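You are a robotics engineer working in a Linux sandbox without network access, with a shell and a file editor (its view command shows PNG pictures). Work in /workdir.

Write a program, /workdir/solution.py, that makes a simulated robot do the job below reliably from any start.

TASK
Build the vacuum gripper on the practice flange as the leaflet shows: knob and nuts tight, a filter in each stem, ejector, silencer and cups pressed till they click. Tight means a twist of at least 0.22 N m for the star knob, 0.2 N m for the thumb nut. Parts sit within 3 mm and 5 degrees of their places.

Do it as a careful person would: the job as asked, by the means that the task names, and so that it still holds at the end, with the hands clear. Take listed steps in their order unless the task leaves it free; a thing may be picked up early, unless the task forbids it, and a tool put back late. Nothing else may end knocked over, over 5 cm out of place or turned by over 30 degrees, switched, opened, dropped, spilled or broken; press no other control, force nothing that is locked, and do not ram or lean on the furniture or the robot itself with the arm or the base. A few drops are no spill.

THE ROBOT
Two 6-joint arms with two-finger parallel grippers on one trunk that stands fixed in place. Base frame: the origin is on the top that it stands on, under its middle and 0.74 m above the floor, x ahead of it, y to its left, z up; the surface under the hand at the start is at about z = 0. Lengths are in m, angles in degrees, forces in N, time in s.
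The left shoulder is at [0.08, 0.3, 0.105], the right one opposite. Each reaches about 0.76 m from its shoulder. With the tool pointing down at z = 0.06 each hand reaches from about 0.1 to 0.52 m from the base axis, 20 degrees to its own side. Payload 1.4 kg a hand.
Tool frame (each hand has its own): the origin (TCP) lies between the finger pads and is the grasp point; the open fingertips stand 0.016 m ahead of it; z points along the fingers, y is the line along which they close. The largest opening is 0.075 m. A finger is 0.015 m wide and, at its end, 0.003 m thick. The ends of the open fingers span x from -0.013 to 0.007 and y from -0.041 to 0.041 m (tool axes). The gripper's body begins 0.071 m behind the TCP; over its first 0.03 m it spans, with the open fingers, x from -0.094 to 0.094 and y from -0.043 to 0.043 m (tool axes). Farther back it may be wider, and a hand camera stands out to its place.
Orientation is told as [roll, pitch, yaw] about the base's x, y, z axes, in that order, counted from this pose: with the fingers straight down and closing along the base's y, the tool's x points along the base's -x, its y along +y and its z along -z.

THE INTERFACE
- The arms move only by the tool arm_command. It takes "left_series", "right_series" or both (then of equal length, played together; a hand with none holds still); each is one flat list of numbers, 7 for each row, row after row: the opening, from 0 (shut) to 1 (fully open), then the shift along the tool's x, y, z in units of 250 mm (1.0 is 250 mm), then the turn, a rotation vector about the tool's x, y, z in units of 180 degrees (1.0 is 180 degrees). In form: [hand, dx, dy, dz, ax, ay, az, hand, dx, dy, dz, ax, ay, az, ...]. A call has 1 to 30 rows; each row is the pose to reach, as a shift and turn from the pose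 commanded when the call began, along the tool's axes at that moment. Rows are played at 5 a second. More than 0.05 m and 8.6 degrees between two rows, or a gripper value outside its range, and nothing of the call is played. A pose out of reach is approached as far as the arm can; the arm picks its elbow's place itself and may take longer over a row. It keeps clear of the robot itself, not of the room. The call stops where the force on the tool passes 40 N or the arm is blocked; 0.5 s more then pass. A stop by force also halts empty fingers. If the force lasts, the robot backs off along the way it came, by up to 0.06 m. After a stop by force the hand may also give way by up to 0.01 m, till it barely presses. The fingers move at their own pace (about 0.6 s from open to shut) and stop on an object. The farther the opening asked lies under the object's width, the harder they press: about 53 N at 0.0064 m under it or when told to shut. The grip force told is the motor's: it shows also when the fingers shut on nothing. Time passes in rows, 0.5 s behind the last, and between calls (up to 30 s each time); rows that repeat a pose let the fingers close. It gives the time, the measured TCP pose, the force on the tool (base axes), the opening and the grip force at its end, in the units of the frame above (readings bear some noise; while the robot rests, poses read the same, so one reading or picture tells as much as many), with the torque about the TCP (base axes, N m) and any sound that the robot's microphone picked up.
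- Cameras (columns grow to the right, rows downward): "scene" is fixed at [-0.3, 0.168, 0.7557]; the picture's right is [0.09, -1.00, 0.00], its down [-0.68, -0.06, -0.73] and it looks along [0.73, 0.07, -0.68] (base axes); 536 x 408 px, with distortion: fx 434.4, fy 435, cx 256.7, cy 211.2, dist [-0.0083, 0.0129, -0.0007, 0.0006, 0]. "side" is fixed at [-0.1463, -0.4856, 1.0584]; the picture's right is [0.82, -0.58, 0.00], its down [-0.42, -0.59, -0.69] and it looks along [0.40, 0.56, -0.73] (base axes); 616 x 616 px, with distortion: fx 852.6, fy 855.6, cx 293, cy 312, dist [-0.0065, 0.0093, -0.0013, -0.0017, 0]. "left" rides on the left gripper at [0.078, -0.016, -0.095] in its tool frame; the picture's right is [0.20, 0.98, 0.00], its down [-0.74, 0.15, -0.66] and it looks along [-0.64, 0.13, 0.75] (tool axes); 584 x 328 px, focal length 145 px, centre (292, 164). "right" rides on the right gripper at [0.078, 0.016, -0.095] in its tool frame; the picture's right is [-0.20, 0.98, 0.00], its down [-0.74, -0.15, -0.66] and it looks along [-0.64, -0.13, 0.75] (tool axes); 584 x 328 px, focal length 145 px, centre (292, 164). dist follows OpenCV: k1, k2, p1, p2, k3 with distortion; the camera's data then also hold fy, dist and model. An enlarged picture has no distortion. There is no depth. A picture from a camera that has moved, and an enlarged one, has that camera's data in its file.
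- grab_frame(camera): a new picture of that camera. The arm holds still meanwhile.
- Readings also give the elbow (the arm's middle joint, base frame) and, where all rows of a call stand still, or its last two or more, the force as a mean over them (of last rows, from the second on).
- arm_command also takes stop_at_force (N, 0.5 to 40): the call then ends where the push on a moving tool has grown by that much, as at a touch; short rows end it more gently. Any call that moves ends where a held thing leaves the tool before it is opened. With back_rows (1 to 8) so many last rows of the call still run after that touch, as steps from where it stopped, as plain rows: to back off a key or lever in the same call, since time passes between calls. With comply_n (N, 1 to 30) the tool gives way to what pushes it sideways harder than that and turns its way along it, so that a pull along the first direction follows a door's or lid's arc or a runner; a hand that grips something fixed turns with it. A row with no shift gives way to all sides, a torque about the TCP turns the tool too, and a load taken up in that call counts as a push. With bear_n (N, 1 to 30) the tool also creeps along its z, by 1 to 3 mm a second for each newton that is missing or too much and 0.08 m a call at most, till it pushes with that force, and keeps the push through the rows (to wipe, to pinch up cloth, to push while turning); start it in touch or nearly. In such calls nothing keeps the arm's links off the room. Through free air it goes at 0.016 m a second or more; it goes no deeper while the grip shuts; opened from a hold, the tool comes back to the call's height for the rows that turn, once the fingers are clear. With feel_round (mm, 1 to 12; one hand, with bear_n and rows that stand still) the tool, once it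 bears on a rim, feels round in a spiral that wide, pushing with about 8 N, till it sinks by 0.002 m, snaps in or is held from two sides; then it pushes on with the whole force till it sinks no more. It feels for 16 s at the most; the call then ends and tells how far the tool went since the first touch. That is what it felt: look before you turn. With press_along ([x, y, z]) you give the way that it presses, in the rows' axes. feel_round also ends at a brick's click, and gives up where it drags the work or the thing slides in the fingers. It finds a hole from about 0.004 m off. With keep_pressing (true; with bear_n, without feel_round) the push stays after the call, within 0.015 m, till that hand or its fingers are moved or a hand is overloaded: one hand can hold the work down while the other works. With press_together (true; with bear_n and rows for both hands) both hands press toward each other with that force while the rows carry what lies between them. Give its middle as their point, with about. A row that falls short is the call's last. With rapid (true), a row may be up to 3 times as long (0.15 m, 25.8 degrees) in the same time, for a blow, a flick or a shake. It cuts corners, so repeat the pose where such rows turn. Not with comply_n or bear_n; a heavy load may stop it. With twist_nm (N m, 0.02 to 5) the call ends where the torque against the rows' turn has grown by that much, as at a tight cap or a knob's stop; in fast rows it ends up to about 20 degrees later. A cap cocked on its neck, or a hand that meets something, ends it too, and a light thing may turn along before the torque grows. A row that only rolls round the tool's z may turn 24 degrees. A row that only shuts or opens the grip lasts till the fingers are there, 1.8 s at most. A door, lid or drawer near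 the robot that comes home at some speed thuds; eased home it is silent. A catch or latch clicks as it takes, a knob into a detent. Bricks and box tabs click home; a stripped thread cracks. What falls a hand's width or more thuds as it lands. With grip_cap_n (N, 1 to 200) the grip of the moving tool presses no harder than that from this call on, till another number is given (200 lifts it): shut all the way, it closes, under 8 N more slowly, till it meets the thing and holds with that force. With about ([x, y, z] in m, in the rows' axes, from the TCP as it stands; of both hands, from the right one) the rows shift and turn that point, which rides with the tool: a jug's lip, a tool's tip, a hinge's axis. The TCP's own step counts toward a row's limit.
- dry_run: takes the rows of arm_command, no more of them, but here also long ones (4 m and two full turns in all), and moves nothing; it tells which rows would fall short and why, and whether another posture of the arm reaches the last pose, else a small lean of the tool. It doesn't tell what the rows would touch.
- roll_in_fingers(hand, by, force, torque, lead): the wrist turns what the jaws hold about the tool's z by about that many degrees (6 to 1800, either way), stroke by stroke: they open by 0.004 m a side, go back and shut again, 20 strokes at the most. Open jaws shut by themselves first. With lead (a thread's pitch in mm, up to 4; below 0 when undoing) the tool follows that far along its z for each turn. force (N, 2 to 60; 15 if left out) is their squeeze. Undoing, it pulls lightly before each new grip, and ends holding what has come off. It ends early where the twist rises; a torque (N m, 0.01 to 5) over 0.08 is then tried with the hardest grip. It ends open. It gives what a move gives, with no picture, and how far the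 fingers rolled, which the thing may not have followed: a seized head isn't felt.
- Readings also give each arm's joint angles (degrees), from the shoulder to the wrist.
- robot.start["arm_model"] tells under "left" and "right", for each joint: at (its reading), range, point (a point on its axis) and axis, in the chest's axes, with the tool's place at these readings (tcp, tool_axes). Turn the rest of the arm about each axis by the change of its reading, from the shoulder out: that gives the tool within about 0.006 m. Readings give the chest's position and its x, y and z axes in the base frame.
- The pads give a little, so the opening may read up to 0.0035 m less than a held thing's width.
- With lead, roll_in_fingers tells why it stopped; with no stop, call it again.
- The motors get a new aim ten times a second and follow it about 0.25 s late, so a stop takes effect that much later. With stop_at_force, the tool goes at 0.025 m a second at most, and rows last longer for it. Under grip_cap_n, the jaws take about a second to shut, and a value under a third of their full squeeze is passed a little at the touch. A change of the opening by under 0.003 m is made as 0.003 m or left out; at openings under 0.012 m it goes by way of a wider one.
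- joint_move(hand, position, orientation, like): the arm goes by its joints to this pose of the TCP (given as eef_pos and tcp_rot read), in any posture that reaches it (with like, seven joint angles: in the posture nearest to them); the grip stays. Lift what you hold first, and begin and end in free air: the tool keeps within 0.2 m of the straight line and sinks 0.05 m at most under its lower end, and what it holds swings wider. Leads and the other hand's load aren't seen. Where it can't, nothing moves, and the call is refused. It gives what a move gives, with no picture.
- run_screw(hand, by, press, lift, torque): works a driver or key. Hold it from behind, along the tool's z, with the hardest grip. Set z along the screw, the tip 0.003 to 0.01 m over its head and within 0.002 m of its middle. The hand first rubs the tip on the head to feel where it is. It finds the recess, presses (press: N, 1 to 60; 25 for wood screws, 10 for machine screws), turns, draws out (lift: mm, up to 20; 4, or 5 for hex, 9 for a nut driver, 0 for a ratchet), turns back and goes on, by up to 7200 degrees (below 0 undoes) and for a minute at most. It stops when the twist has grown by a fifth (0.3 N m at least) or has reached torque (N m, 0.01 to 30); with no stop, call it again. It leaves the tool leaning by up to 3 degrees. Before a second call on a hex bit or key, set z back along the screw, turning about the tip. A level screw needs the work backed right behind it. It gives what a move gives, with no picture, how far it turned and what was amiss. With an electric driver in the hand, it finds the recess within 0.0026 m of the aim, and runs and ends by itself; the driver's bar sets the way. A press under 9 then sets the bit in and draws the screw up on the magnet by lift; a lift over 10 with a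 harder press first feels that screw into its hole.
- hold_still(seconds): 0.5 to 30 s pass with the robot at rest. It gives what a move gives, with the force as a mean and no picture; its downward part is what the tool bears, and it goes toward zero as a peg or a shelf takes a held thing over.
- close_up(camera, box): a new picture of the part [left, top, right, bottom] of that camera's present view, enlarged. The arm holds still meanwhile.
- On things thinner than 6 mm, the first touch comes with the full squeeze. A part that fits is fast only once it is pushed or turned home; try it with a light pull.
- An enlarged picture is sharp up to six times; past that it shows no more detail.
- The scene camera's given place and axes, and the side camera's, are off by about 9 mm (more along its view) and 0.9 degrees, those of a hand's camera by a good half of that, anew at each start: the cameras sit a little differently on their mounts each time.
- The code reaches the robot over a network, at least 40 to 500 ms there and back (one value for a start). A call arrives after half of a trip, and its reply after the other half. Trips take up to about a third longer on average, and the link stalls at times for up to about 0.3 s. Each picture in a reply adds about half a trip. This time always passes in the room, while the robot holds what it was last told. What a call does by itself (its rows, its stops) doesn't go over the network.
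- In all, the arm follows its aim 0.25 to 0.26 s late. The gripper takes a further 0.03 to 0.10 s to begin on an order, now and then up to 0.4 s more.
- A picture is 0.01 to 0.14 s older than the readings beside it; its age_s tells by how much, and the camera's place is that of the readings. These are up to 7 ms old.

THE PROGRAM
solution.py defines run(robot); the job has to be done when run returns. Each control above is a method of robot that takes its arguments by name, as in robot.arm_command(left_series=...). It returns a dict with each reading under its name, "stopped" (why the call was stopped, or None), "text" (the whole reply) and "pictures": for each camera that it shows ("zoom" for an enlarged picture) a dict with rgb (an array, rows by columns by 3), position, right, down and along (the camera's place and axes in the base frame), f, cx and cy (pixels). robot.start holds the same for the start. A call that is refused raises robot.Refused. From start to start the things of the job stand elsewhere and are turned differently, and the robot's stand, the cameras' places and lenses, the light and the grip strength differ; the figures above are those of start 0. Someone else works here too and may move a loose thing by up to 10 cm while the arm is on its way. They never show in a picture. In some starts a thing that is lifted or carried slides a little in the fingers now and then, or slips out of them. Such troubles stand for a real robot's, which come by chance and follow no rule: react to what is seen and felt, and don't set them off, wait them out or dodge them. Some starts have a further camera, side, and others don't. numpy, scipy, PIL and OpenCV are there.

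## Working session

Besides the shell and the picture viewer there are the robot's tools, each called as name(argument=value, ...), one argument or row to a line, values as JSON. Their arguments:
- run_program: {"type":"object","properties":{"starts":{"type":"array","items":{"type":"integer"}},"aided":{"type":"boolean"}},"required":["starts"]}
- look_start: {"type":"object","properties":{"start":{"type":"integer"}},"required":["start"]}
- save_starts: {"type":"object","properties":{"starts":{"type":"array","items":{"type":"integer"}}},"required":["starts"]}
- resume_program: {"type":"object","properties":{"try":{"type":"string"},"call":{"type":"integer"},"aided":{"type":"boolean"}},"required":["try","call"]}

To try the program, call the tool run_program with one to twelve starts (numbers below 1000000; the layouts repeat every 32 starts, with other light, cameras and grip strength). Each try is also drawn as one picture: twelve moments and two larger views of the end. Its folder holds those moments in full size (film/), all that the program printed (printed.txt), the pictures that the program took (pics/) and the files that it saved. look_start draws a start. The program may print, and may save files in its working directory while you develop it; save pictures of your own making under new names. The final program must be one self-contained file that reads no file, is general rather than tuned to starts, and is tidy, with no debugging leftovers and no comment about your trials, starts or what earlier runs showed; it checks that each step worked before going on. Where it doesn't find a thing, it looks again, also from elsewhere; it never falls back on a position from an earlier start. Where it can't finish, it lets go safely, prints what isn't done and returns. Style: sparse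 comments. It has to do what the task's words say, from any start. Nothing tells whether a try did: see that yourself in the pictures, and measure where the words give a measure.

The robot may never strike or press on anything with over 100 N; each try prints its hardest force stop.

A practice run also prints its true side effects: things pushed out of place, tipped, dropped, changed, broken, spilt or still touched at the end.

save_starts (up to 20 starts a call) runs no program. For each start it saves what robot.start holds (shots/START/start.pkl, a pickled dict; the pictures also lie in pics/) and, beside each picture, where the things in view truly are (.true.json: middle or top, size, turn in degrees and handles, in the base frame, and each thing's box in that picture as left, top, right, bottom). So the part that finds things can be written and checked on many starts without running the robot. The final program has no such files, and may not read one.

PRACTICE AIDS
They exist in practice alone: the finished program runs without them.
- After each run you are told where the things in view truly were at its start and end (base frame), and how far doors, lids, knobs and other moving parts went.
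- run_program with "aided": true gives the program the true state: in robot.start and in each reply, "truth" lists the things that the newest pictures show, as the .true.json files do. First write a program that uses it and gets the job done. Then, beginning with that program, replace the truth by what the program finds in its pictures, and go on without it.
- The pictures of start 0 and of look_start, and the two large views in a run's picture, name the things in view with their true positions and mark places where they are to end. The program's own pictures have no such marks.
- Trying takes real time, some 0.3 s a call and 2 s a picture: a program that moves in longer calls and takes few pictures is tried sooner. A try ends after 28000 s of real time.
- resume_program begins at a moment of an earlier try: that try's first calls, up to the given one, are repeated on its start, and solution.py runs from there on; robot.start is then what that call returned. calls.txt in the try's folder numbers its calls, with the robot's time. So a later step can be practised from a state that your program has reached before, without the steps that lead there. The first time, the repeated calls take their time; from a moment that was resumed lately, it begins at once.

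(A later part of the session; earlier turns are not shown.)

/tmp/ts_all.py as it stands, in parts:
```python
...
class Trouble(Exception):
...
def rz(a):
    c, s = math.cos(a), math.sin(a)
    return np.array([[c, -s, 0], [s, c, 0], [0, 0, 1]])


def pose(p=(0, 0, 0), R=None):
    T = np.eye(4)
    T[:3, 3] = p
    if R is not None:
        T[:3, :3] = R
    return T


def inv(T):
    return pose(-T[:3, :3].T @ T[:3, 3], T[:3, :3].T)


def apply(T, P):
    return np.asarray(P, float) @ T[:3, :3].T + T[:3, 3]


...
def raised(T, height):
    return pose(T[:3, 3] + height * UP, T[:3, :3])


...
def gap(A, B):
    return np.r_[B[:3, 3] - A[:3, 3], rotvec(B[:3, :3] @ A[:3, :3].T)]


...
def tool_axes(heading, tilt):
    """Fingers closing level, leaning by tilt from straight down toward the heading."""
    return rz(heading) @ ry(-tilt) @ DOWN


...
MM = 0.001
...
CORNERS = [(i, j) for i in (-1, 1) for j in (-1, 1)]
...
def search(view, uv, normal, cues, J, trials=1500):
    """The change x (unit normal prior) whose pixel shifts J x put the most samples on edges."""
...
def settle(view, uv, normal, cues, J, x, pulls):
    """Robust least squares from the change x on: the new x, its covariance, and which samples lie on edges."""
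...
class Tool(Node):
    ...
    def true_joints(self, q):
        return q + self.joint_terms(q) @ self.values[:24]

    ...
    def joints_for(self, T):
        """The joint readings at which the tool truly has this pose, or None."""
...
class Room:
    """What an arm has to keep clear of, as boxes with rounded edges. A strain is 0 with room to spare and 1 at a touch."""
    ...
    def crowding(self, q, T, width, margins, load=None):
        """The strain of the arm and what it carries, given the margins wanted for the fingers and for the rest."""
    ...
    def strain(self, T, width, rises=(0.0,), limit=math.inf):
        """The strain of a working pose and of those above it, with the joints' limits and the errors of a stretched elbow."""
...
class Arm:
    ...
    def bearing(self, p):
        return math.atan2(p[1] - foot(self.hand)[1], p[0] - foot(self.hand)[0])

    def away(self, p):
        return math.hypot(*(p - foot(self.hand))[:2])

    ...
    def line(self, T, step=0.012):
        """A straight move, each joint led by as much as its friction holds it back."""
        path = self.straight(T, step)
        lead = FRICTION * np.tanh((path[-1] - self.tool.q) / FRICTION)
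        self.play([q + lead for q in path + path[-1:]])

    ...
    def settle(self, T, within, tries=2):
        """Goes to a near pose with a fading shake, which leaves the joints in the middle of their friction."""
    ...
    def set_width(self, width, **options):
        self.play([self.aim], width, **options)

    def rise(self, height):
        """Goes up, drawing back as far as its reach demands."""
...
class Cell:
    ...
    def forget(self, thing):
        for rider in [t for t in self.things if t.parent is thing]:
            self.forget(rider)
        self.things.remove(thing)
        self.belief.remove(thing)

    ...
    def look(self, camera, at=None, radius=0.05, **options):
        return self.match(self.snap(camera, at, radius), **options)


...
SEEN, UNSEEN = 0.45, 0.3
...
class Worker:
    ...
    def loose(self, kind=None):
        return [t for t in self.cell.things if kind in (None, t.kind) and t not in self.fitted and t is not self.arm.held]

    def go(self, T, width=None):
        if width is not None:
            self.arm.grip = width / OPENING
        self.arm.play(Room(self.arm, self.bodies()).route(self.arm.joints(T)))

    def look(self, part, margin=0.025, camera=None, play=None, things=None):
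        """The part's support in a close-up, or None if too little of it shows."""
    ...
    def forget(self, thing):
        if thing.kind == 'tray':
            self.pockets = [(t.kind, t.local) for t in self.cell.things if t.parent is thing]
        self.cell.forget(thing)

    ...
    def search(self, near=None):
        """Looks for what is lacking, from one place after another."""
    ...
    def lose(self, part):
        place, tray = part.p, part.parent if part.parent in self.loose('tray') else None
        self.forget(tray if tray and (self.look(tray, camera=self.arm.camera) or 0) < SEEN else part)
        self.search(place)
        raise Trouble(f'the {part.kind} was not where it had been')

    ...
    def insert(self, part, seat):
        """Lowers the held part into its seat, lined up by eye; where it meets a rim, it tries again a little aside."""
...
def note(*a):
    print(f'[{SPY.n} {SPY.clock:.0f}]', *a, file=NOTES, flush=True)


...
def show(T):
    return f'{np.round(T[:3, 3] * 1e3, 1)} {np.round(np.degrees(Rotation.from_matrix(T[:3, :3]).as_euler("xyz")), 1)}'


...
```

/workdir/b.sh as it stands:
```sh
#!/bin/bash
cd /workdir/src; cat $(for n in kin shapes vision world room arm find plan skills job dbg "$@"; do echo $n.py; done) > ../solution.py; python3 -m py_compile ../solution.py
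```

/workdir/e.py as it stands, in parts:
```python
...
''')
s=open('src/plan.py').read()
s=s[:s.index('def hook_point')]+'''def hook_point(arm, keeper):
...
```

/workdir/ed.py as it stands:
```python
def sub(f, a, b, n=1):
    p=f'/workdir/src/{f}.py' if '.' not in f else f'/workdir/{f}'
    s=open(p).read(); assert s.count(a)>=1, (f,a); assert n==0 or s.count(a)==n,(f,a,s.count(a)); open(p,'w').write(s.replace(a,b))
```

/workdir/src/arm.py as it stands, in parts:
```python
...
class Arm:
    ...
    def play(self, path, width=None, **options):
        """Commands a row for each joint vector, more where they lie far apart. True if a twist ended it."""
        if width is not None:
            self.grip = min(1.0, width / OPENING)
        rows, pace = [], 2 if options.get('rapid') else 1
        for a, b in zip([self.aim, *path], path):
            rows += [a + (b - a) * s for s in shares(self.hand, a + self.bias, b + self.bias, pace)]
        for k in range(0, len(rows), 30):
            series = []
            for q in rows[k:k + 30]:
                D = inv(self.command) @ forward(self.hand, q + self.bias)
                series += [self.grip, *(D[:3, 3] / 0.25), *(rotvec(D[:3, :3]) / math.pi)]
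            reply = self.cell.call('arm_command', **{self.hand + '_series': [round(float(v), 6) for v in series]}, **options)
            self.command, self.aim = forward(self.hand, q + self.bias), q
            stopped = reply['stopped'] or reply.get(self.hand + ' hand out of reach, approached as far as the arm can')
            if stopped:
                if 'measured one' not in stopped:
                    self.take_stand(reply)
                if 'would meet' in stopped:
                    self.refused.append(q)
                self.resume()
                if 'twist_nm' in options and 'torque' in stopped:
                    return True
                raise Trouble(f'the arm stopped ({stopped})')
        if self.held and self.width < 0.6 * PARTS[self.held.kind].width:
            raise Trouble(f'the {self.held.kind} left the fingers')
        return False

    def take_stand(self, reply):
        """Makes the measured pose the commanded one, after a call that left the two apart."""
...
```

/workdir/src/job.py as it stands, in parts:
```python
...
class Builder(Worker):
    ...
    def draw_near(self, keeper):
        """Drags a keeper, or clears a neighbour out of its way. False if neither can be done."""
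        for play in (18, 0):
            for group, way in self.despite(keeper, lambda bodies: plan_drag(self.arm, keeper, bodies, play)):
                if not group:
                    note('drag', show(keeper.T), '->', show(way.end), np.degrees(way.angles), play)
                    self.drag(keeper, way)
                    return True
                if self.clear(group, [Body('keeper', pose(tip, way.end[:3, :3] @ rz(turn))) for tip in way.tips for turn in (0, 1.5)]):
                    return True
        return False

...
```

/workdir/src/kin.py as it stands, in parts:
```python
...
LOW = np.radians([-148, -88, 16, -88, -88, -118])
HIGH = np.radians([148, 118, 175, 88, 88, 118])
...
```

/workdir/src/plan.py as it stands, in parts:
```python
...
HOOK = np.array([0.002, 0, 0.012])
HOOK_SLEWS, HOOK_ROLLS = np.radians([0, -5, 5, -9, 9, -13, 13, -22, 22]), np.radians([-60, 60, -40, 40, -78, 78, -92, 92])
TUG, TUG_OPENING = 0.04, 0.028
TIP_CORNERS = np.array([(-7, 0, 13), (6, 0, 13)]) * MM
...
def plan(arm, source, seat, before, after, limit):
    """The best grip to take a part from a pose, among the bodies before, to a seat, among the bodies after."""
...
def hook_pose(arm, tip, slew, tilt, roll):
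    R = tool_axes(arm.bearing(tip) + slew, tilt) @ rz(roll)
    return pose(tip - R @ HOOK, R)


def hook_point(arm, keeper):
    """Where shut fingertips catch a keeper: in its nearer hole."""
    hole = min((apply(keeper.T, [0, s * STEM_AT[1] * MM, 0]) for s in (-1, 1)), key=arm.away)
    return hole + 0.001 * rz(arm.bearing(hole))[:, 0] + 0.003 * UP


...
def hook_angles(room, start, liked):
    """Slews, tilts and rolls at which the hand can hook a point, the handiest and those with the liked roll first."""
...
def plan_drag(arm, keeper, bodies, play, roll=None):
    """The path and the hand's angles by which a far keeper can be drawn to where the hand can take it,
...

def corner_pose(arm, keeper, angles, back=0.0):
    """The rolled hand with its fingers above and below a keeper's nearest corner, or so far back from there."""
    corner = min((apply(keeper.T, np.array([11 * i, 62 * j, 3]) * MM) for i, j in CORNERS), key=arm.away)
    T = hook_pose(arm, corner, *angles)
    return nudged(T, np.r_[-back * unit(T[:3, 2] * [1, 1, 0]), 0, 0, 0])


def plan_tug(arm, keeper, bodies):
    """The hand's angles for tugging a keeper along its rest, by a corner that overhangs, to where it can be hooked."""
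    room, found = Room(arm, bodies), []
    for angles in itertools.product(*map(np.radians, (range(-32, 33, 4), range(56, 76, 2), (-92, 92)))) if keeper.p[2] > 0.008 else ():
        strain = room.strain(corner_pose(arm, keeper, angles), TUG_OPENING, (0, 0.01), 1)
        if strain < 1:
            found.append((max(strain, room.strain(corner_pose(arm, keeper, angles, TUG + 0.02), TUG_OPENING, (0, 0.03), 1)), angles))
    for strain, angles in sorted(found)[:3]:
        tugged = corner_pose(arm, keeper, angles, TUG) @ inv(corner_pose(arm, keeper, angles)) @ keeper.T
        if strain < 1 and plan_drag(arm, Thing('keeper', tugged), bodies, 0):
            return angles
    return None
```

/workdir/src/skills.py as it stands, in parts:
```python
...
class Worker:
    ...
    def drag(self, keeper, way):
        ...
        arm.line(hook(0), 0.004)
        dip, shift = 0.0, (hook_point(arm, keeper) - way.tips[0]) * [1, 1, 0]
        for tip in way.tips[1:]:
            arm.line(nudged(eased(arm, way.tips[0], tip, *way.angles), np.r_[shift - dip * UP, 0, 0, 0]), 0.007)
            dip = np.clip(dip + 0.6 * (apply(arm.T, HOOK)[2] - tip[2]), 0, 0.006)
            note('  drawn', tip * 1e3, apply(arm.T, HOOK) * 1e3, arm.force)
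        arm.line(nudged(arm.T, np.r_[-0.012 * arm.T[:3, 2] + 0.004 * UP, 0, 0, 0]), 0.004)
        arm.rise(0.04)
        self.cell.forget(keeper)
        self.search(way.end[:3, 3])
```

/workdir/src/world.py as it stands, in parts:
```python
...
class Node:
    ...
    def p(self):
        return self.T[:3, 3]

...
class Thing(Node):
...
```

View /workdir/v/top.png

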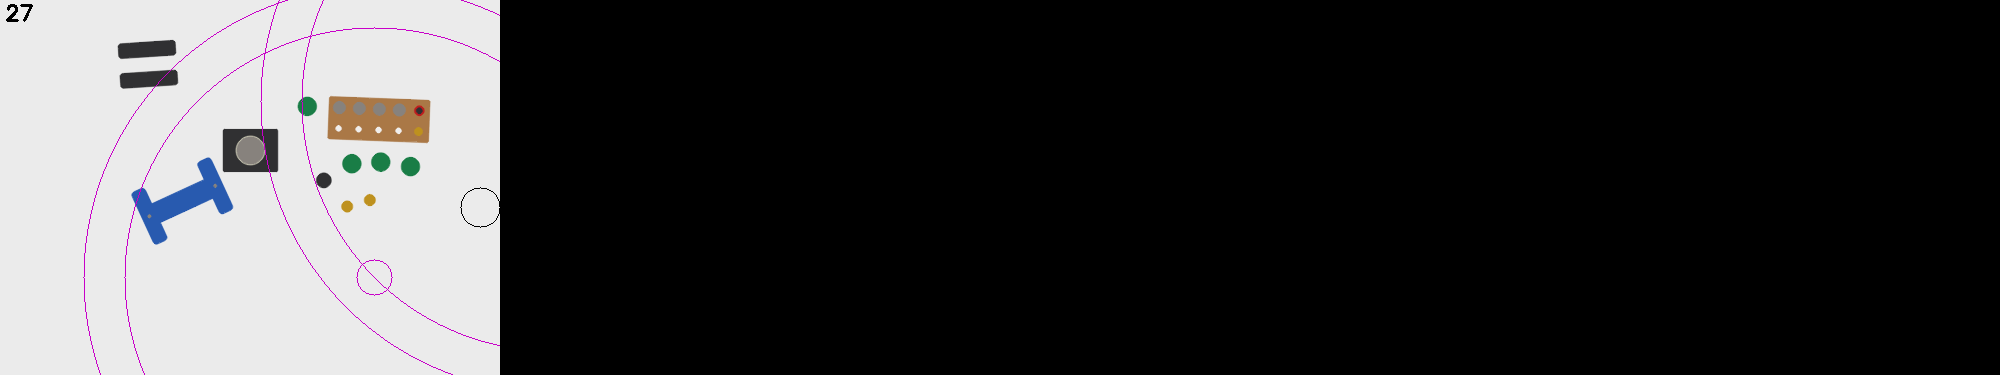

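View /workdir/runs/057_start123/pics/000_side.png

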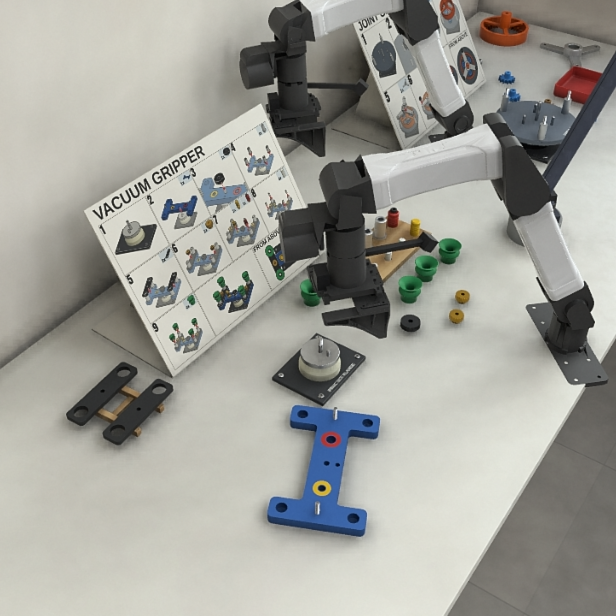

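```bash
cd /workdir; cat > /tmp/tg2.py <<'E'
import sys,time
sys.argv=['ts.py','057_start123','none']; exec(open('/workdir/ts.py').read())
b=g['restore']('057_start123',103); arm=b.arm
k=max(b.loose('keeper'),key=lambda t:arm.away(t.p)); print(show(k.T),show(b.cell.leaflets[0]))
bodies=[x for x in b.bodies(k) if x.kind!='frame']
room=Room(arm,bodies)
tip=hook_point(arm,k); print(arm.away(tip))
def hp(tip,slew,tilt,roll,w):
    R=tool_axes(arm.bearing(tip)+slew,tilt)@rz(roll)
    return pose(tip-R@(HOOK+[0,-np.sign(R[2,1])*w/2,0]),R)
for w in (0,0.04,0.075):
  for roll in (-92,-78,-60,-40,-25,-10,10,25,40,60,78,92):
    best=(9,)
    for s in range(-28,15,3):
      for tilt in range(44,76,2):
        best=min(best,(round(room.strain(hp(tip,*np.radians([s,tilt,roll]),w),w,(0,0.024),min(best[0],3)),2),s,tilt))
    print(w,roll,best)
E
python3 /tmp/tg2.py; grep -n "FINGER =" -A3 src/*.py | head
```

```text
[837.  300.2  11.6] [  0.1  -0.7 138.7] [ 54. 244.   0.] [ 0.   0.  -2.5]
0.7459314275537912
0 -92 (np.float64(1.35), -16, 72)
0 -78 (np.float64(1.7), -16, 74)
0 -60 (np.float64(1.98), -16, 74)
0 -40 (np.float64(1.84), -13, 72)
0 -25 (np.float64(2.2), -10, 70)
0 -10 (np.float64(2.71), -10, 70)
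0 10 (np.float64(2.79), -7, 68)
0 25 (np.float64(2.82), -16, 68)
0 40 (np.float64(2.81), -28, 70)
0 60 (np.float64(3.81), -28, 74)
0 78 (np.float64(4.29), -28, 62)
0 92 (np.float64(4.29), -28, 60)
0.04 -92 (np.float64(1.33), -13, 74)
0.04 -78 (np.float64(1.81), -13, 74)
0.04 -60 (np.float64(2.26), -13, 74)
0.04 -40 (np.float64(2.88), -16, 74)
0.04 -25 (np.float64(3.62), -22, 74)
0.04 -10 (np.float64(4.14), -25, 74)
0.04 10 (np.float64(2.86), -7, 70)
0.04 25 (np.float64(2.7), -16, 72)
0.04 40 (np.float64(3.01), -25, 72)
0.04 60 (np.float64(3.81), -28, 74)
0.04 78 (np.float64(4.31), -28, 66)
0.04 92 (np.float64(4.35), -28, 62)
0.075 -92 (np.float64(1.32), -10, 74)
0.075 -78 (np.float64(1.94), -10, 74)
0.075 -60 (np.float64(2.65), -13, 74)
0.075 -40 (np.float64(4.62), -16, 74)
0.075 -25 (np.float64(5.49), -25, 74)
0.075 -10 (np.float64(6.36), -25, 70)
0.075 10 (np.float64(2.93), -7, 72)
0.075 25 (np.float64(2.93), -13, 74)
0.075 40 (np.float64(3.34), -19, 74)
0.075 60 (np.float64(3.81), -28, 74)
0.075 78 (np.float64(4.36), -28, 70)
0.075 92 (np.float64(4.48), -28, 66)
src/shapes.py:125:FINGER = [(-68, -94, 6.5, 2.5, 25), (-50, -94, 6.5, 2.5, 23), (-38, -58.5, 6.5, 2.1, 16.2), (-17.6, -35.5, 6.5, 0.75, 7.5),
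src/shapes.py-126-          (12, -7.4, 6.5, -0.1, 2.05), (13, -6.4, 5.5, -0.1, 1.9)]
src/shapes.py-127-
src/shapes.py-128-
```

```bash
cd /workdir; cat > /tmp/tg3.py <<'E'
import sys,time
sys.argv=['ts.py','057_start123','none']; exec(open('/workdir/ts.py').read())
b=g['restore']('057_start123',103); arm=b.arm
k=max(b.loose('keeper'),key=lambda t:arm.away(t.p))
bodies=[x for x in b.bodies(k) if x.kind!='frame']
room=Room(arm,bodies); free=Room(arm,bodies); 
print(np.degrees(LOW),np.degrees(HIGH))
for roll in (-84,-92,-100):
  print('roll',roll)
  for tilt in range(62,78,3):
    out=[]
    for s in range(-26,-11,2):
      T=corner_pose(arm,k,np.radians([s,tilt,roll])); q=arm.tool.joints_for(T)
      if q is None: out.append('    --     '); continue
      out.append('%4.2f/%3.0f/%2.0f'%(min(9.99,room.crowding(q,T,0.028,(0.008,0.018))),np.degrees(q[2]),np.degrees(arm.tool.true_joints(q)-q)[2]))
    print(tilt,' '.join(out))
E
python3 /tmp/tg3.py; grep -n "keeper\|leaflet" src/shapes.py; sed -n 1,60p src/kin.py | grep -n "def \|^[A-Z]"
```

```text
[-148.  -88.   16.  -88.  -88. -118.] [148. 118. 175.  88.  88. 118.]
roll -84
62     --          --          --          --          --          --      1.26/ 40/-12 1.47/ 44/-11
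65     --          --          --          --      0.82/ 38/-14 1.05/ 43/-11 1.27/ 47/-10 1.48/ 50/-9
68     --          --          --      0.68/ 40/-13 0.82/ 45/-11 1.04/ 48/-10 1.26/ 52/-9 1.48/ 54/-9
71     --          --      0.95/ 40/-13 0.95/ 45/-11 0.95/ 49/-10 1.12/ 52/-9 1.29/ 55/-9 1.46/ 57/-8
74     --      1.22/ 39/-13 1.22/ 45/-11 1.22/ 49/-10 1.22/ 52/-9 1.27/ 55/-9 1.46/ 58/-8 1.60/ 60/-8
77     --      1.48/ 43/-12 1.48/ 47/-10 1.48/ 51/-10 1.48/ 54/-9 1.48/ 57/-8 1.48/ 59/-8 1.56/ 62/-8
roll -92
62     --          --          --          --          --      1.41/ 39/-13 1.62/ 43/-11 1.83/ 47/-10
65     --          --          --          --      1.19/ 41/-12 1.41/ 46/-11 1.62/ 49/-10 1.83/ 52/-9
68     --          --          --      0.97/ 42/-12 1.19/ 47/-10 1.41/ 50/-9 1.62/ 53/-9 1.83/ 56/-8
71     --          --      1.10/ 42/-12 1.10/ 47/-10 1.27/ 50/-10 1.41/ 54/-9 1.61/ 56/-8 1.81/ 59/-8
74     --      1.37/ 41/-13 1.37/ 46/-11 1.37/ 50/-10 1.39/ 53/-9 1.56/ 56/-9 1.69/ 58/-8 1.82/ 61/-8
77 1.64/ 37/-15 1.64/ 44/-12 1.64/ 48/-10 1.64/ 52/-9 1.64/ 55/-9 1.64/ 58/-8 1.64/ 60/-8 1.75/ 62/-8
roll -100
62     --          --          --          --      1.55/ 37/-14 1.76/ 43/-11 1.97/ 47/-10 2.17/ 50/-9
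65     --          --          --      1.34/ 39/-13 1.56/ 44/-11 1.77/ 48/-10 1.98/ 51/-9 2.18/ 54/-9
68     --          --      1.48/ 39/-13 1.48/ 45/-11 1.55/ 49/-10 1.76/ 52/-9 1.97/ 55/-9 2.17/ 57/-8
71     --      1.77/ 38/-14 1.77/ 44/-11 1.77/ 48/-10 1.77/ 52/-9 1.77/ 55/-9 1.96/ 58/-8 2.16/ 60/-8
74     --      2.05/ 42/-12 2.05/ 47/-10 2.05/ 51/-10 2.05/ 54/-9 2.05/ 57/-8 2.05/ 59/-8 2.13/ 62/-8
77 2.33/ 39/-14 2.33/ 45/-11 2.33/ 49/-10 2.33/ 53/-9 2.33/ 56/-9 2.33/ 58/-8 2.33/ 61/-8 2.33/ 63/-8
149:    'keeper': Shape([Slab('dark', 33.8, 135.7, 0, 8, 6)], [('any', 0, s * STEM_AT[1], 8, 11.4) for s in (-1, 1)] + [('hole', 0, 0, 8, 3.3)]),
152:    'leaflet': Shape([Slab(None, 428, 305, -200, 0, step=50)]),
10:DOWN = np.diag([-1.0, 1.0, -1.0])
11:UP = np.array([0.0, 0.0, 1.0])
20:def rot(v):
24:def rotvec(R):
28:def rx(a):
33:def ry(a):
38:def rz(a):
43:def pose(p=(0, 0, 0), R=None):
51:def inv(T):
55:def apply(T, P):
59:def unit(v):
```

```bash
cd /workdir; grep -v "candidate\|route\|   look\|stroke \|guess\|patch\|loosened\|slid\|  at \|drawn" runs/057_start123/notes.txt | cut -c1-170 | head -40; cat src/y.py src/dbg.py | head -120
```

```text
[9 10] leaflet left 0.55 [ 60. 240.   0.] [0. 0. 2.]
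[10 10] found frame left [519.4 497.2   0. ] [  -0.     0.  -110.1]
[11 10] found keeper left [784.8 347.2  11.5] [  0.1  -0.2 138.8]
[12 10] found keeper left [840.6 299.3  10.7] [ -0.   -0.2 139.1]
[13 10] found cup left [468.6 121.4  -0. ] [-0. -0.  0.]
[14 10] leaflet side 0.74 [ 54. 244.   0.] [ 0.   0.  -2.5]
[15 10] found cup side [190.9  46.8  -0.1] [-0.  0. -0.]
[16 10] found cup side [295.4 143.6   0. ] [-0.  0. -0.]
[17 10] found knob side [315.1 220.4   0. ] [ 0. -0. -0.]
[18 10] found nut side [230.5 216.5   0. ] [-0.  0. -0.]
[19 10] found nut side [203.7 167.9   0. ] [-0.  0. -0.]
[21 10] found tray scene [328.7  20.   -0. ] [  -0.     0.  -136.4]
[22 10] found cup scene [252.1  90.1   0. ] [-0. -0.  0.]
[22 10] ===== frame 0 real 35 cpu 5
[22 10] set aside frame [520.6 497.6   0.1] [  -0.     0.  -109.9] -> [447.6 505.5  -0. ] [   0.     0.  -152.1] 0.16
[28 31] take frame [-0.35 -0.75 -1.58] [-0.1 -0.2 -0.6]
[29 33] took frame 0.048 [ 3.1  0.  20.8] [180.   22.2  -0. ]
[32 36] lifted [ 4.7  0.3 20.3] [179.8  22.1   0.1] [-1.1  0.5 -2.5]
[39 45] drag [784.9 349.7  11.4] [  0.1  -0.3 139. ] -> [661.8 355.1   0. ] [ 0.   0.  77.7] [  0.   55.6 -60. ] 18
[61 84] found keeper left [649.3 389.7   1.4] [  0.5   0.7 120.5]
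[61 84] set aside keeper [649.3 389.7   1.4] [  0.5   0.7 120.5] -> [318.6 335.7  -0. ] [ 0.   0.  97.9] 0.52
[66 90] take keeper [-0.57 -0.25  1.24] [-0.4 -0.3  0.3]
[67 92] took keeper 0.0326 [ 4.1 -0.  16.5] [-143.1    0.    90. ]
[70 95] lifted [ 4.9  0.3 17. ] [-143.1   -0.    90.4] [-0.8  0.  -0.8]
[82 140] take frame [-0.25 -0.48 -0.55] [ 0.8  0.5 -0.1]
[83 142] took frame 0.048 [ 2.6  0.  18.6] [180.   15.9   0. ]
[86 145] lifted [ 2.5  0.1 18.8] [180.   15.9   0. ] [-0.3 -0.3 -2.5]
[103 170] inspect frame 0.95 [ 0.2 -0.4  0.9] [ 0.3 -0.3  0.3]
[103 170] ===== knob 1 real 224 cpu 50
[113 180] found stray knob [393.9 173.4  -0.5] [0. 0. 0.]
[113 180] TROUBLE the knob was not where it had been
[122 195] take knob [1.01 0.68 0.15] [ 0.3 -0.2 -0.4]
[123 196] took knob 0.0346 [ 3.2  0.  20.9] [-166.7  -17.7  142.2]
[126 199] lifted [ 3.3  0.2 20.6] [-166.6  -18.   142.1] [ 0.   0.1 -1. ]
[194 375] STOP None stopped in row 14 (left hand): the torque grew by the amount asked; the commanded pose is now the measured one
[201 382] tight [0.13 0.24 0.33 0.44 0.45 0.47 0.65]
[205 386] inspect knob 0.73 [-0.   0.2  0.1] [   0.2    0.  -100.3]
[205 386] ===== stem 2 real 379 cpu 60
[213 402] take stem [-0.67 -0.08 -0.27] [-1.2  0.  -0.8]
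[214 403] took stem 0.0208 [11.3 -0.  32.7] [152.2  -3.  -95.7]


FETCH = ('keeper',)
def main(robot):
    cell = Cell(robot); b = Builder(cell, find_flange(cell)); b.prepare(); checkpoint(b, b.seats[0])
    for _ in range(3):
        try:
            b.make_room(); break
        except Trouble as t:
            print(t); note('TROUBLE', t); b.recover(b.seats[7])
    print('left out of reach:', [(t.kind, show(t.T)) for t in b.loose('keeper') if t.kind in PARTS and b.out_of_reach(t)])
    b.withdraw()


import pickle, sys, types, os, time, traceback
np.set_printoptions(precision=2, suppress=True, linewidth=250)
LOG, NOTES, KEEP = [], None, True


def note(*a):
    print(f'[{SPY.n} {SPY.clock:.0f}]', *a, file=NOTES, flush=True)


class Spy:
    def __init__(self, robot):
        self.robot, self.n, self.start, self.Refused, self.truth, self.clock = robot, 0, robot.start, robot.Refused, {}, 0
        self.text = open('texts.txt', 'w')

    def __getattr__(self, name):
        def call(**a):
            r = getattr(self.robot, name)(**a)
            self.n += 1
            self.clock = r.get('clock', self.clock)
            if KEEP:
                slim = {k: v for k, v in r.items() if k != 'pictures'}
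                slim['pictures'] = {c: dict(p, rgb=cv2.imencode('.png', p['rgb'])[1]) for c, p in (r.get('pictures') or {}).items()}
                LOG.append((self.n, name, a, slim))
            if r.get('truth'): self.truth = r['truth']
            lines = [l for l in r['text'].split('\n') if not l.startswith(('left_', 'right_', 'chest', 'clock', 'truth', 'left joints', 'right joints'))]
            print(self.n, r.get('clock'), name, {k: v for k, v in a.items() if 'series' not in k}, r['stopped'], ' | '.join(lines)[:600], file=self.text, flush=True)
            if r.get('heard') or r['stopped']: note('HEARD' if r.get('heard') else 'STOP', r.get('heard'), r['stopped'])
            return r
        return call


class Dump(pickle.Pickler):
    def persistent_id(self, o):
        if isinstance(o, Spy): return ('spy', '')
        if isinstance(o, Shape): return ('shape', [k for k, v in SHAPES.items() if v is o][0])
        if isinstance(o, type) and globals().get(o.__name__) is o: return ('class', o.__name__)


class Load(pickle.Unpickler):
    def persistent_load(self, p):
        return SPY if p[0] == 'spy' else SHAPES[p[1]] if p[0] == 'shape' else globals()[p[1]]


def checkpoint(builder, seat):
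    if seat.done: return
    for c in builder.cell.belief.nodes:
        if isinstance(c, Camera): c.lens.rgb = c.lens.image = c.lens.blocked = None; c.lens.slopes = {}
    if KEEP:
        with open(f'ck_{SPY.n}.pkl', 'wb') as f: Dump(f).dump(builder)
    note('=====', seat.kind, builder.seats.index(seat), 'real %.0f' % (time.time() - T0), 'cpu %.0f' % time.process_time())


def restore(run, n):
    SPY.n = n
    return Load(open(f'/workdir/runs/{run}/ck_{n}.pkl', 'rb')).load()


def draw(fit, things):
    name = ' '.join(f'{t.kind[:4]}{int(s * 100)}/{n}' for t, s, n in zip(things, fit.support, fit.count) if n >= 12)
    note('   look', fit.view.camera.name, name, 'x2 %.0f' % (fit.x @ fit.x), '' if fit.sound() else 'UNSOUND')
    if not KEEP: return
    os.makedirs('fits', exist_ok=True)
    im = cv2.resize(fit.view.rgb[:, :, ::-1].copy(), None, fx=1.5, fy=1.5, interpolation=cv2.INTER_CUBIC)
    uv = fit.samples()[0]
    found = getattr(fit, 'found', [])
    for u, f in zip(uv, found if len(found) == len(uv) else np.zeros(len(uv), bool)):
        cv2.circle(im, tuple(int(x) for x in np.round(((u + 0.5) * 1.5 - 0.5) * 16)), 10, (0, 255, 255) if f else (255, 0, 255), -1, cv2.LINE_AA, 4)
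    cv2.putText(im, f'{SPY.n} {name}', (4, 16), 0, 0.5, (0, 0, 255), 1)
    k = 0
    while os.path.exists(f'fits/{SPY.n:04d}_{k}.jpg'): k += 1
    cv2.imwrite(f'fits/{SPY.n:04d}_{k}.jpg', im)


def show(T):
    return f'{np.round(T[:3, 3] * 1e3, 1)} {np.round(np.degrees(Rotation.from_matrix(T[:3, :3]).as_euler("xyz")), 1)}'


main = run


def run(robot):
    global SPY, NOTES, T0
    NOTES, SPY, T0 = open('notes.txt', 'w'), Spy(robot), time.time()
    try:
        main(SPY)
    except Exception:
        print(traceback.format_exc()[-1500:])
    finally:
        pickle.dump(LOG, open('log.pkl', 'wb'))
        print('calls', SPY.n, 'real', round(time.time() - T0), 'cpu', round(time.process_time()))
```

```bash
cd /workdir; python3 - <<'E'
import sys; sys.path.insert(0,'/workdir')
from ed import sub
s=open('src/plan.py').read()
i=s.index('def corner_pose')
s=s[:i]+'''def corner_pose(arm, keeper, angles, back=0.0):
    """The rolled hand with its fingers above and below a keeper's nearest corner, or so far back from there along the rest."""
    corner = min((np.array([11 * i, 62 * j, 5]) * MM for i, j in CORNERS), key=lambda p: arm.away(apply(keeper.T, p)))
    shift = keeper.T[:3, 0] * [1, 1, 0] * math.copysign(back, corner[0])
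    return pose(shift) @ hook_pose(arm, apply(keeper.T, corner), *angles)


def plan_tug(arm, keeper, bodies):
    """The hand's angles for pinching a keeper that cannot be hooked by a corner that overhangs its rest, or None."""
    room, best = Room(arm, bodies), (1.0, ())
    if keeper.p[2] < 0.008 or hook_angles(room, hook_point(arm, keeper), None):
        return None
    for angles in itertools.product(*map(np.radians, (range(-30, 31, 2), range(58, 74, 2), (-84, 84)))):
        strain = room.strain(corner_pose(arm, keeper, angles), TUG_OPENING, limit=best[0])
        if strain < best[0]:
            best = min(best, (max(strain, room.strain(corner_pose(arm, keeper, angles, TUG + 0.025), TUG_OPENING, (0, 0.03))), angles))
    return best[1] or None
'''
open('src/plan.py','w').write(s)
sub('skills','''        self.cell.forget(keeper)
        self.search(way.end[:3, 3])''','''        self.cell.forget(keeper)
        self.search(way.end[:3, 3])

    def tug(self, keeper, angles):
        """Pinches a keeper's corner and draws it along its rest, to where it can be hooked."""
        arm = self.arm
        self.go(raised(corner_pose(arm, keeper, angles, 0.06), 0.04), TUG_OPENING)
        if (self.look(keeper, 0.07) or 0) < UNSEEN and (self.look(keeper, 0.03) or 0) < UNSEEN:
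            self.lose(keeper)
        for back, height in ((0.035, 0.015), (0.018, 0.0)):
            angles = plan_tug(arm, keeper, self.bodies(keeper))
            if not angles:
                raise Trouble('the keeper cannot be pinched')
            arm.line(raised(corner_pose(arm, keeper, angles, back), height + 0.004))
            arm.settle(raised(corner_pose(arm, keeper, angles, back), height), 0.001)
            self.look(keeper, 0.04)
            note('  tug', np.degrees(angles), show(keeper.T), gap(arm.T, corner_pose(arm, keeper, angles))[:3] * 1e3)
        arm.line(corner_pose(arm, keeper, angles), 0.004)
        arm.settle(corner_pose(arm, keeper, angles), 0.002, 1)
        arm.set_width(0, grip_cap_n=8)
        note('  pinched', arm.width, arm.force)
        arm.line(corner_pose(arm, keeper, angles, TUG), 0.004)
        note('  tugged', arm.width, arm.force)
        arm.set_width(TUG_OPENING)
        arm.line(corner_pose(arm, keeper, angles, TUG + 0.025), 0.006)
        arm.rise(0.04)
        self.cell.forget(keeper)
        self.search(keeper.p)''')
sub('job','''                    return True
        return False

    def inspect''','''                    return True
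        angles = plan_tug(self.arm, keeper, self.bodies(keeper))
        if angles:
            self.tug(keeper, angles)
        return bool(angles)

    def inspect''')
sub('job','''"""Drags a keeper, or clears a neighbour out of its way. False if neither can be done."""''','''"""Drags or tugs a keeper, or clears a neighbour out of its way. False if none of these can be done."""''')
E
grep -n "def remove" -A12 src/world.py; grep -n "class Node" -A25 src/*.py | head -40
cat > /tmp/tg4.py <<'E'
import sys,time
sys.argv=['ts.py','057_start123','none']; exec(open('/workdir/ts.py').read())
for ck in (103,):
    b=g['restore']('057_start123',ck); arm=b.arm
    k=max(b.loose('keeper'),key=lambda t:arm.away(t.p))
    for bodies in (b.bodies(k),[x for x in b.bodies(k) if x.kind!='frame']):
        t=time.time(); a=plan_tug(arm,k,bodies); print(a and np.degrees(a),time.time()-t)
        if a:
          room=Room(arm,bodies)
          print([round(room.strain(raised(corner_pose(arm,k,a,bk),h),0.028),2) for bk,h in ((0.06,0.04),(0.035,0.015),(0.018,0),(0,0))])
          for tug in (0.03,0.04,0.05):
            T=corner_pose(arm,k,a,tug)@inv(corner_pose(arm,k,a))@k.T
            w=plan_drag(arm,Thing('keeper',T),bodies,18); print(tug,show(T),w and np.degrees(w.angles), w and room.strain(hook_pose(arm,w.tips[0],*w.angles),0))
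E
./b.sh; python3 /tmp/tg4.py
```

```text
156:    def remove(self, node):
157-        keep = np.r_[:node.terms.start, node.terms.stop:len(self.P)]
158-        self.P, self.nodes = self.P[np.ix_(keep, keep)], [n for n in self.nodes if n is not node]
159-        for later in self.nodes:
160-            if later.terms.start > node.terms.start:
161-                later.terms = slice(later.terms.start - node.size, later.terms.stop - node.size)
162-
163-    def sighted(self, node, camera, oblong):
164-        """A new node on the table was placed by a camera's picture, so it shares that camera's errors."""
165-        J, sight = camera.motion(len(self.P), node.p), node.p - camera.p
166-        A = np.eye(len(self.P))
167-        A[node.terms] += np.vstack([J[:3] - np.outer(sight / sight[2], J[2]), 0 * J[:2], oblong * J[5]])
168-        self.P = A @ self.P @ A.T
src/world.py:5:class Node:
src/world.py-6-    """A pose, local to a parent's; its six error terms are a shift and a turn in the parent's axes."""
src/world.py-7-    size = 6
src/world.py-8-
src/world.py-9-    def __init__(self, local, parent=None):
src/world.py-10-        self.local, self.parent = local, parent
src/world.py-11-
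src/world.py-12-    @property
src/world.py-13-    def T(self):
src/world.py-14-        return self.local if self.parent is None else self.parent.T @ self.local
src/world.py-15-
src/world.py-16-    @property
src/world.py-17-    def p(self):
src/world.py-18-        return self.T[:3, 3]
src/world.py-19-
src/world.py-20-    def motion(self, n, at):
src/world.py-21-        """Shift (of the point at) and turn of this node for each term of the state."""
src/world.py-22-        J = np.zeros((6, n)) if self.parent is None else self.parent.motion(n, at)
src/world.py-23-        R = np.eye(3) if self.parent is None else self.parent.T[:3, :3]
src/world.py-24-        J[:, self.terms] = np.hstack([np.vstack([R, 0 * R]), turns(R.T, at - self.p)])
src/world.py-25-        return J
src/world.py-26-
src/world.py-27-    def correct(self, x):
src/world.py-28-        self.local = nudged(self.local, x)
src/world.py-29-
src/world.py-30-
[-20.  68. -84.] 1.288210153579712
[0.0, np.float64(0.41), np.float64(0.86), np.float64(0.77)]
0.03 [814.5 320.   11.6] [  0.1  -0.7 138.7] None None
0.04 [806.9 326.6  11.6] [  0.1  -0.7 138.7] None None
0.05 [799.4 333.2  11.6] [  0.1  -0.7 138.7] None None
[-20.  68. -84.] 1.148916482925415
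[0.0, 0.0, np.float64(0.57), np.float64(0.59)]
0.03 [814.5 320.   11.6] [  0.1  -0.7 138.7] None None
0.04 [806.9 326.6  11.6] [  0.1  -0.7 138.7] [-13.   62.8 -60. ] 0.10943845513648709
0.05 [799.4 333.2  11.6] [  0.1  -0.7 138.7] [ -9.   60.4 -60. ] 0.02176479902647402
```

```bash
cd /workdir; sed -i 's/^TUG, TUG_OPENING = 0.04, 0.028/TUG, TUG_OPENING = 0.045, 0.028/' src/plan.py; ./b.sh y
```

```text
(no output)
```

run_program(
  starts=[123,27,59],
)

```text
start 123: the program ran to its end; ended at 191 s after 104 calls; force stops 0; side effects: none; picture: runs/059_start123/film.png
truly, at the start (base frame, m): gripper frame middle [0.516, 0.498, 0.02], turned -110.0 degrees; cup stem middle [0.41, 0.073, 0.029], turned -137.0 degrees; filter middle [0.375, 0.109, 0.016], turned -137.0 degrees; cup stem middle [0.375, 0.04, 0.029], turned -137.0 degrees; filter middle [0.34, 0.076, 0.016], turned -137.0 degrees; cup stem middle [0.34, 0.007, 0.029], turned -137.0 degrees; filter middle [0.305, 0.043, 0.016], turned -137.0 degrees; cup stem middle [0.305, -0.026, 0.029], turned -137.0 degrees; filter middle [0.27, 0.011, 0.016], turned -137.0 degrees; keeper plate middle [0.78, 0.349, 0.016], turned -41.0 degrees; keeper plate middle [0.834, 0.302, 0.016], turned -41.0 degrees; star knob middle [0.312, 0.222, 0.008], turned -125.0 degrees; suction cup middle [0.466, 0.125, 0.018], turned -105.0 degrees; suction cup middle [0.293, 0.146, 0.018], turned -147.0 degrees; suction cup middle [0.247, 0.094, 0.018], turned -146.0 degrees; suction cup middle [0.189, 0.051, 0.018], turned -119.0 degrees
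truly, at the end (base frame, m): gripper frame middle [0.444, 0.507, 0.02], turned -152.0 degrees; cup stem middle [0.41, 0.073, 0.029], turned -137.0 degrees; filter middle [0.375, 0.109, 0.016], turned -137.0 degrees; cup stem middle [0.375, 0.04, 0.029], turned -137.0 degrees; filter middle [0.34, 0.076, 0.016], turned -137.0 degrees; cup stem middle [0.34, 0.007, 0.029], turned -137.0 degrees; filter middle [0.305, 0.043, 0.016], turned -137.0 degrees; cup stem middle [0.305, -0.026, 0.029], turned -137.0 degrees; filter middle [0.27, 0.011, 0.016], turned -137.0 degrees; keeper plate middle [0.319, 0.339, 0.004], turned -82.0 degrees; keeper plate middle [0.812, 0.325, 0.016], turned -32.0 degrees; star knob middle [0.312, 0.222, 0.008], turned -125.0 degrees; suction cup middle [0.466, 0.125, 0.018], turned -105.0 degrees; suction cup middle [0.293, 0.146, 0.018], turned -147.0 degrees; suction cup middle [0.247, 0.094, 0.018], turned -146.0 degrees; suction cup middle [0.189, 0.051, 0.018], turned -119.0 degrees
the arm stopped (stopped in row 10 (left hand): the held thing left the tool; the commanded pose is now the measured one)
the keeper was not where it had been
left out of reach: [('keeper', '[815.7 324.   11.4] [ -0.1  -0.4 149. ]')]
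calls 104 real 163 cpu 62

start 27: the program ran to its end; ended at 256 s after 136 calls; force stops 0; side effects: none; picture: runs/059_start27/film.png
truly, at the start (base frame, m): gripper frame middle [0.516, 0.498, 0.02], turned -110.0 degrees; cup stem middle [0.41, 0.073, 0.029], turned -137.0 degrees; filter middle [0.375, 0.109, 0.016], turned -137.0 degrees; cup stem middle [0.375, 0.04, 0.029], turned -137.0 degrees; filter middle [0.34, 0.076, 0.016], turned -137.0 degrees; cup stem middle [0.34, 0.007, 0.029], turned -137.0 degrees; filter middle [0.305, 0.043, 0.016], turned -137.0 degrees; cup stem middle [0.305, -0.026, 0.029], turned -137.0 degrees; filter middle [0.27, 0.011, 0.016], turned -137.0 degrees; keeper plate middle [0.78, 0.349, 0.016], turned -41.0 degrees; keeper plate middle [0.834, 0.302, 0.016], turned -41.0 degrees; star knob middle [0.312, 0.222, 0.008], turned -125.0 degrees; suction cup middle [0.466, 0.125, 0.018], turned -105.0 degrees; suction cup middle [0.293, 0.146, 0.018], turned -147.0 degrees; suction cup middle [0.247, 0.094, 0.018], turned -146.0 degrees; suction cup middle [0.189, 0.051, 0.018], turned -119.0 degrees
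truly, at the end (base frame, m): gripper frame middle [0.443, 0.466, 0.02], turned -132.0 degrees; cup stem middle [0.41, 0.073, 0.029], turned -137.0 degrees; filter middle [0.375, 0.109, 0.016], turned -137.0 degrees; cup stem middle [0.375, 0.04, 0.029], turned -137.0 degrees; filter middle [0.34, 0.076, 0.016], turned -137.0 degrees; cup stem middle [0.34, 0.007, 0.029], turned -137.0 degrees; filter middle [0.305, 0.043, 0.016], turned -137.0 degrees; cup stem middle [0.305, -0.026, 0.029], turned -137.0 degrees; filter middle [0.27, 0.011, 0.016], turned -137.0 degrees; keeper plate middle [0.364, 0.511, 0.004], turned -55.0 degrees; keeper plate middle [0.301, 0.316, 0.004], turned -61.0 degrees; star knob middle [0.312, 0.222, 0.008], turned -125.0 degrees; suction cup middle [0.466, 0.125, 0.018], turned -105.0 degrees; suction cup middle [0.293, 0.146, 0.018], turned -147.0 degrees; suction cup middle [0.247, 0.094, 0.018], turned -146.0 degrees; suction cup middle [0.189, 0.051, 0.018], turned -119.0 degrees
left out of reach: []
calls 136 real 180 cpu 38

start 59: the program ran to its end; ended at 243 s after 152 calls; force stops 0; side effects: none; picture: runs/059_start59/film.png
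truly, at the start (base frame, m): gripper frame middle [0.516, 0.498, 0.02], turned -110.0 degrees; cup stem middle [0.41, 0.073, 0.029], turned -137.0 degrees; filter middle [0.375, 0.109, 0.016], turned -137.0 degrees; cup stem middle [0.375, 0.04, 0.029], turned -137.0 degrees; filter middle [0.34, 0.076, 0.016], turned -137.0 degrees; cup stem middle [0.34, 0.007, 0.029], turned -137.0 degrees; filter middle [0.305, 0.043, 0.016], turned -137.0 degrees; cup stem middle [0.305, -0.026, 0.029], turned -137.0 degrees; filter middle [0.27, 0.011, 0.016], turned -137.0 degrees; keeper plate middle [0.78, 0.349, 0.016], turned -41.0 degrees; keeper plate middle [0.834, 0.302, 0.016], turned -41.0 degrees; star knob middle [0.312, 0.222, 0.008], turned -125.0 degrees; suction cup middle [0.466, 0.125, 0.018], turned -105.0 degrees; suction cup middle [0.293, 0.146, 0.018], turned -147.0 degrees; suction cup middle [0.247, 0.094, 0.018], turned -146.0 degrees; suction cup middle [0.189, 0.051, 0.018], turned -119.0 degrees
truly, at the end (base frame, m): gripper frame middle [0.441, 0.464, 0.02], turned -132.0 degrees; cup stem middle [0.41, 0.073, 0.029], turned -137.0 degrees; filter middle [0.375, 0.109, 0.016], turned -137.0 degrees; cup stem middle [0.375, 0.04, 0.029], turned -137.0 degrees; filter middle [0.34, 0.076, 0.016], turned -137.0 degrees; cup stem middle [0.34, 0.007, 0.029], turned -137.0 degrees; filter middle [0.305, 0.043, 0.016], turned -137.0 degrees; cup stem middle [0.305, -0.026, 0.029], turned -137.0 degrees; filter middle [0.27, 0.011, 0.016], turned -137.0 degrees; keeper plate middle [0.36, 0.509, 0.004], turned -56.0 degrees; keeper plate middle [0.274, 0.336, 0.004], turned -81.0 degrees; star knob middle [0.312, 0.222, 0.008], turned -125.0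 degrees; suction cup middle [0.466, 0.125, 0.018], turned -105.0 degrees; suction cup middle [0.293, 0.146, 0.018], turned -147.0 degrees; suction cup middle [0.247, 0.094, 0.018], turned -146.0 degrees; suction cup middle [0.189, 0.051, 0.018], turned -119.0 degrees
left out of reach: []
calls 152 real 188 cpu 52
```

```bash
cd /workdir; for s in 123 27 59; do echo == $s; grep -v "candidate\|route\|   look\|stroke \|guess\|patch\|loosened\|slid\|  at \|drawn\|found cup\|found nut\|take \|took\|lifted" runs/059_start$s/notes.txt | cut -c1-170 | tail -n +7 | head -30; done
```

```text
== 123
[21 9] found tray scene [328.7  20.   -0. ] [  -0.     0.  -136.4]
[22 9] ===== frame 0 real 20 cpu 5
[22 9] set aside frame [520.6 497.6   0.1] [  -0.     0.  -109.9] -> [447.6 505.5  -0. ] [   0.     0.  -152.1] 0.16
[39 44] drag [784.6 349.5  11.4] [  0.1  -0.4 138.9] -> [661.5 354.9   0. ] [ 0.   0.  77.7] [  0.   55.6 -60. ] 18
[61 83] found keeper left [650.9 386.2   1.2] [  0.3   0.3 117.3]
[61 83] set aside keeper [650.9 386.2   1.2] [  0.3   0.3 117.3] -> [318.5 335.7  -0. ] [ 0.   0.  97.9] 0.61
[84 132]   tug [-20.  68. -84.] [837.5 300.8  11.6] [  0.1  -0.7 138.7] [ 25.96 -24.78 -13.82]
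[88 141]   tug [-20.  68. -84.] [832.7 308.6  11.6] [  0.1  -0.6 133.5] [ 5.74  0.49 -0.2 ]
[90 144]   pinched 0.0074 [0.7 0.4 0.8]
[91 147] STOP None stopped in row 10 (left hand): the held thing left the tool; the commanded pose is now the measured one
[91 147] TROUBLE the arm stopped (stopped in row 10 (left hand): the held thing left the tool; the commanded pose is now the measured one)
[100 169] found keeper left [815.7 324.   11.4] [ -0.1  -0.4 149. ]
[100 169] TROUBLE the keeper was not where it had been
== 27
[24 26] ===== frame 0 real 25 cpu 5
[24 26] drag [782.  350.8  11.6] [  0.   -0.1 138.9] -> [651.5 296.    0. ] [  0.   0. 105.] [  0.   54.4 -60. ] 18
[45 69] found keeper left [649.4 296.7   1. ] [  0.1   0.2 106.9]
[45 69] set aside keeper [649.4 296.7   1. ] [  0.1   0.2 106.9] -> [359.9 507.4  -0. ] [  0.    0.  124.7] 0.23
[69 130]   tug [-20.  66. -84.] [834.  302.4  13.1] [  0.3  -0.  138.6] [ 25.86 -20.88 -16.92]
[71 133]   tug [-20.  66. -84.] [834.  302.4  13.1] [  0.3  -0.  138.6] [ 13.5  -12.04  -2.41]
[73 138]   pinched 0.0076 [-0.4 -0.6 -0.3]
[74 142]   tugged 0.0074 [ 1.9 -0.3  1.1]
[80 151] found keeper left [805.1 330.4  11.5] [  0.    0.1 139.9]
[80 151] set aside frame [516.5 499.3   0. ] [  -0.     0.  -109.9] -> [443.9 465.1  -0. ] [   0.     0.  -131.7] 0.20
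[96 180] drag [804.2 330.2  11.9] [  0.    0.  139.9] -> [645.2 346.4   0. ] [ 0.   0.  80.3] [-13.   62.8 -60. ] 18
[119 225] found keeper left [636.2 375.6   1.9] [  0.5   0.2 116.2]
[119 225] set aside keeper [636.2 375.6   1.9] [  0.5   0.2 116.2] -> [295.  316.3   0. ] [  0.   0. 119.] 1.07
== 59
[21 9] leaflet scene 0.45 [ 64. 244.   0.] [ 0.   0.  -2.5]
[22 9] found tray scene [332.1  21.9  -0. ] [  -0.1    0.  -136.4]
[22 9] ===== frame 0 real 20 cpu 5
[22 9] drag [789.9 350.4  10.9] [  0.    0.  139.3] -> [659.6 295.5   0. ] [  0.   0. 105.] [  0.   56.8 -60. ] 0
[43 62] leaflet left 0.43 [ 60. 248.   0.] [ 0.   0.  -1.5]
[44 62] found keeper left [649.3 302.    0.4] [  0.1   0.3 114.9]
[44 62] set aside keeper [649.3 302.    0.4] [  0.1   0.3 114.9] -> [362.2 505.3   0. ] [  0.    0.  124.2] 0.25
[66 109]   tug [-18.  68. -84.] [839.1 302.3  11.8] [  0.2  -0.3 138.8] [ 25.55 -22.4  -14.42]
[69 114]   tug [-18.  68. -84.] [839.1 302.3  11.8] [  0.2  -0.3 138.8] [ 13.1  -12.82  -0.59]
[71 118]   pinched 0.0073 [-0.3  0.2 -0.1]
[72 121]   tugged 0.0073 [1.1 0.8 0.6]
[77 129] leaflet left 0.45 [ 60. 246.   0.] [ 0.   0.  -2.5]
[78 129] found keeper left [807.3 327.3  11.6] [  0.    0.  140.1]
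[78 129] set aside frame [519.9 497.3  -0. ] [  -0.    -0.  -109.8] -> [447.1 463.2   0. ] [   0.     0.  -132.1] 0.20
[94 152] drag [807.1 327.1  12. ] [  0.   0. 140.] -> [648.4 343.8   0. ] [ 0.  0. 80.] [-13.   60.4 -78. ] 18
[117 192] leaflet left 0.42 [ 60. 244.   0.] [ 0.   0.  -2.5]
[118 192] found keeper left [634.1 379.2   0.4] [  0.    0.2 121. ]
[118 192] drag [634.1 379.2   0.4] [  0.    0.2 121. ] -> [588.3 387.7   0. ] [ 0.   0.  73.5] [-5. 28. 60.] 18
[134 220] leaflet left 0.36 [ 58. 246.   0.] [ 0.  0. -2.]
[135 220] found keeper left [588.6 404.2   0.9] [ 0.2 -0.1 98.2]
[135 220] set aside keeper [588.6 404.2   0.9] [ 0.2 -0.1 98.2] -> [277.9 334.6   0. ] [ 0.  0. 99.] 0.43
```

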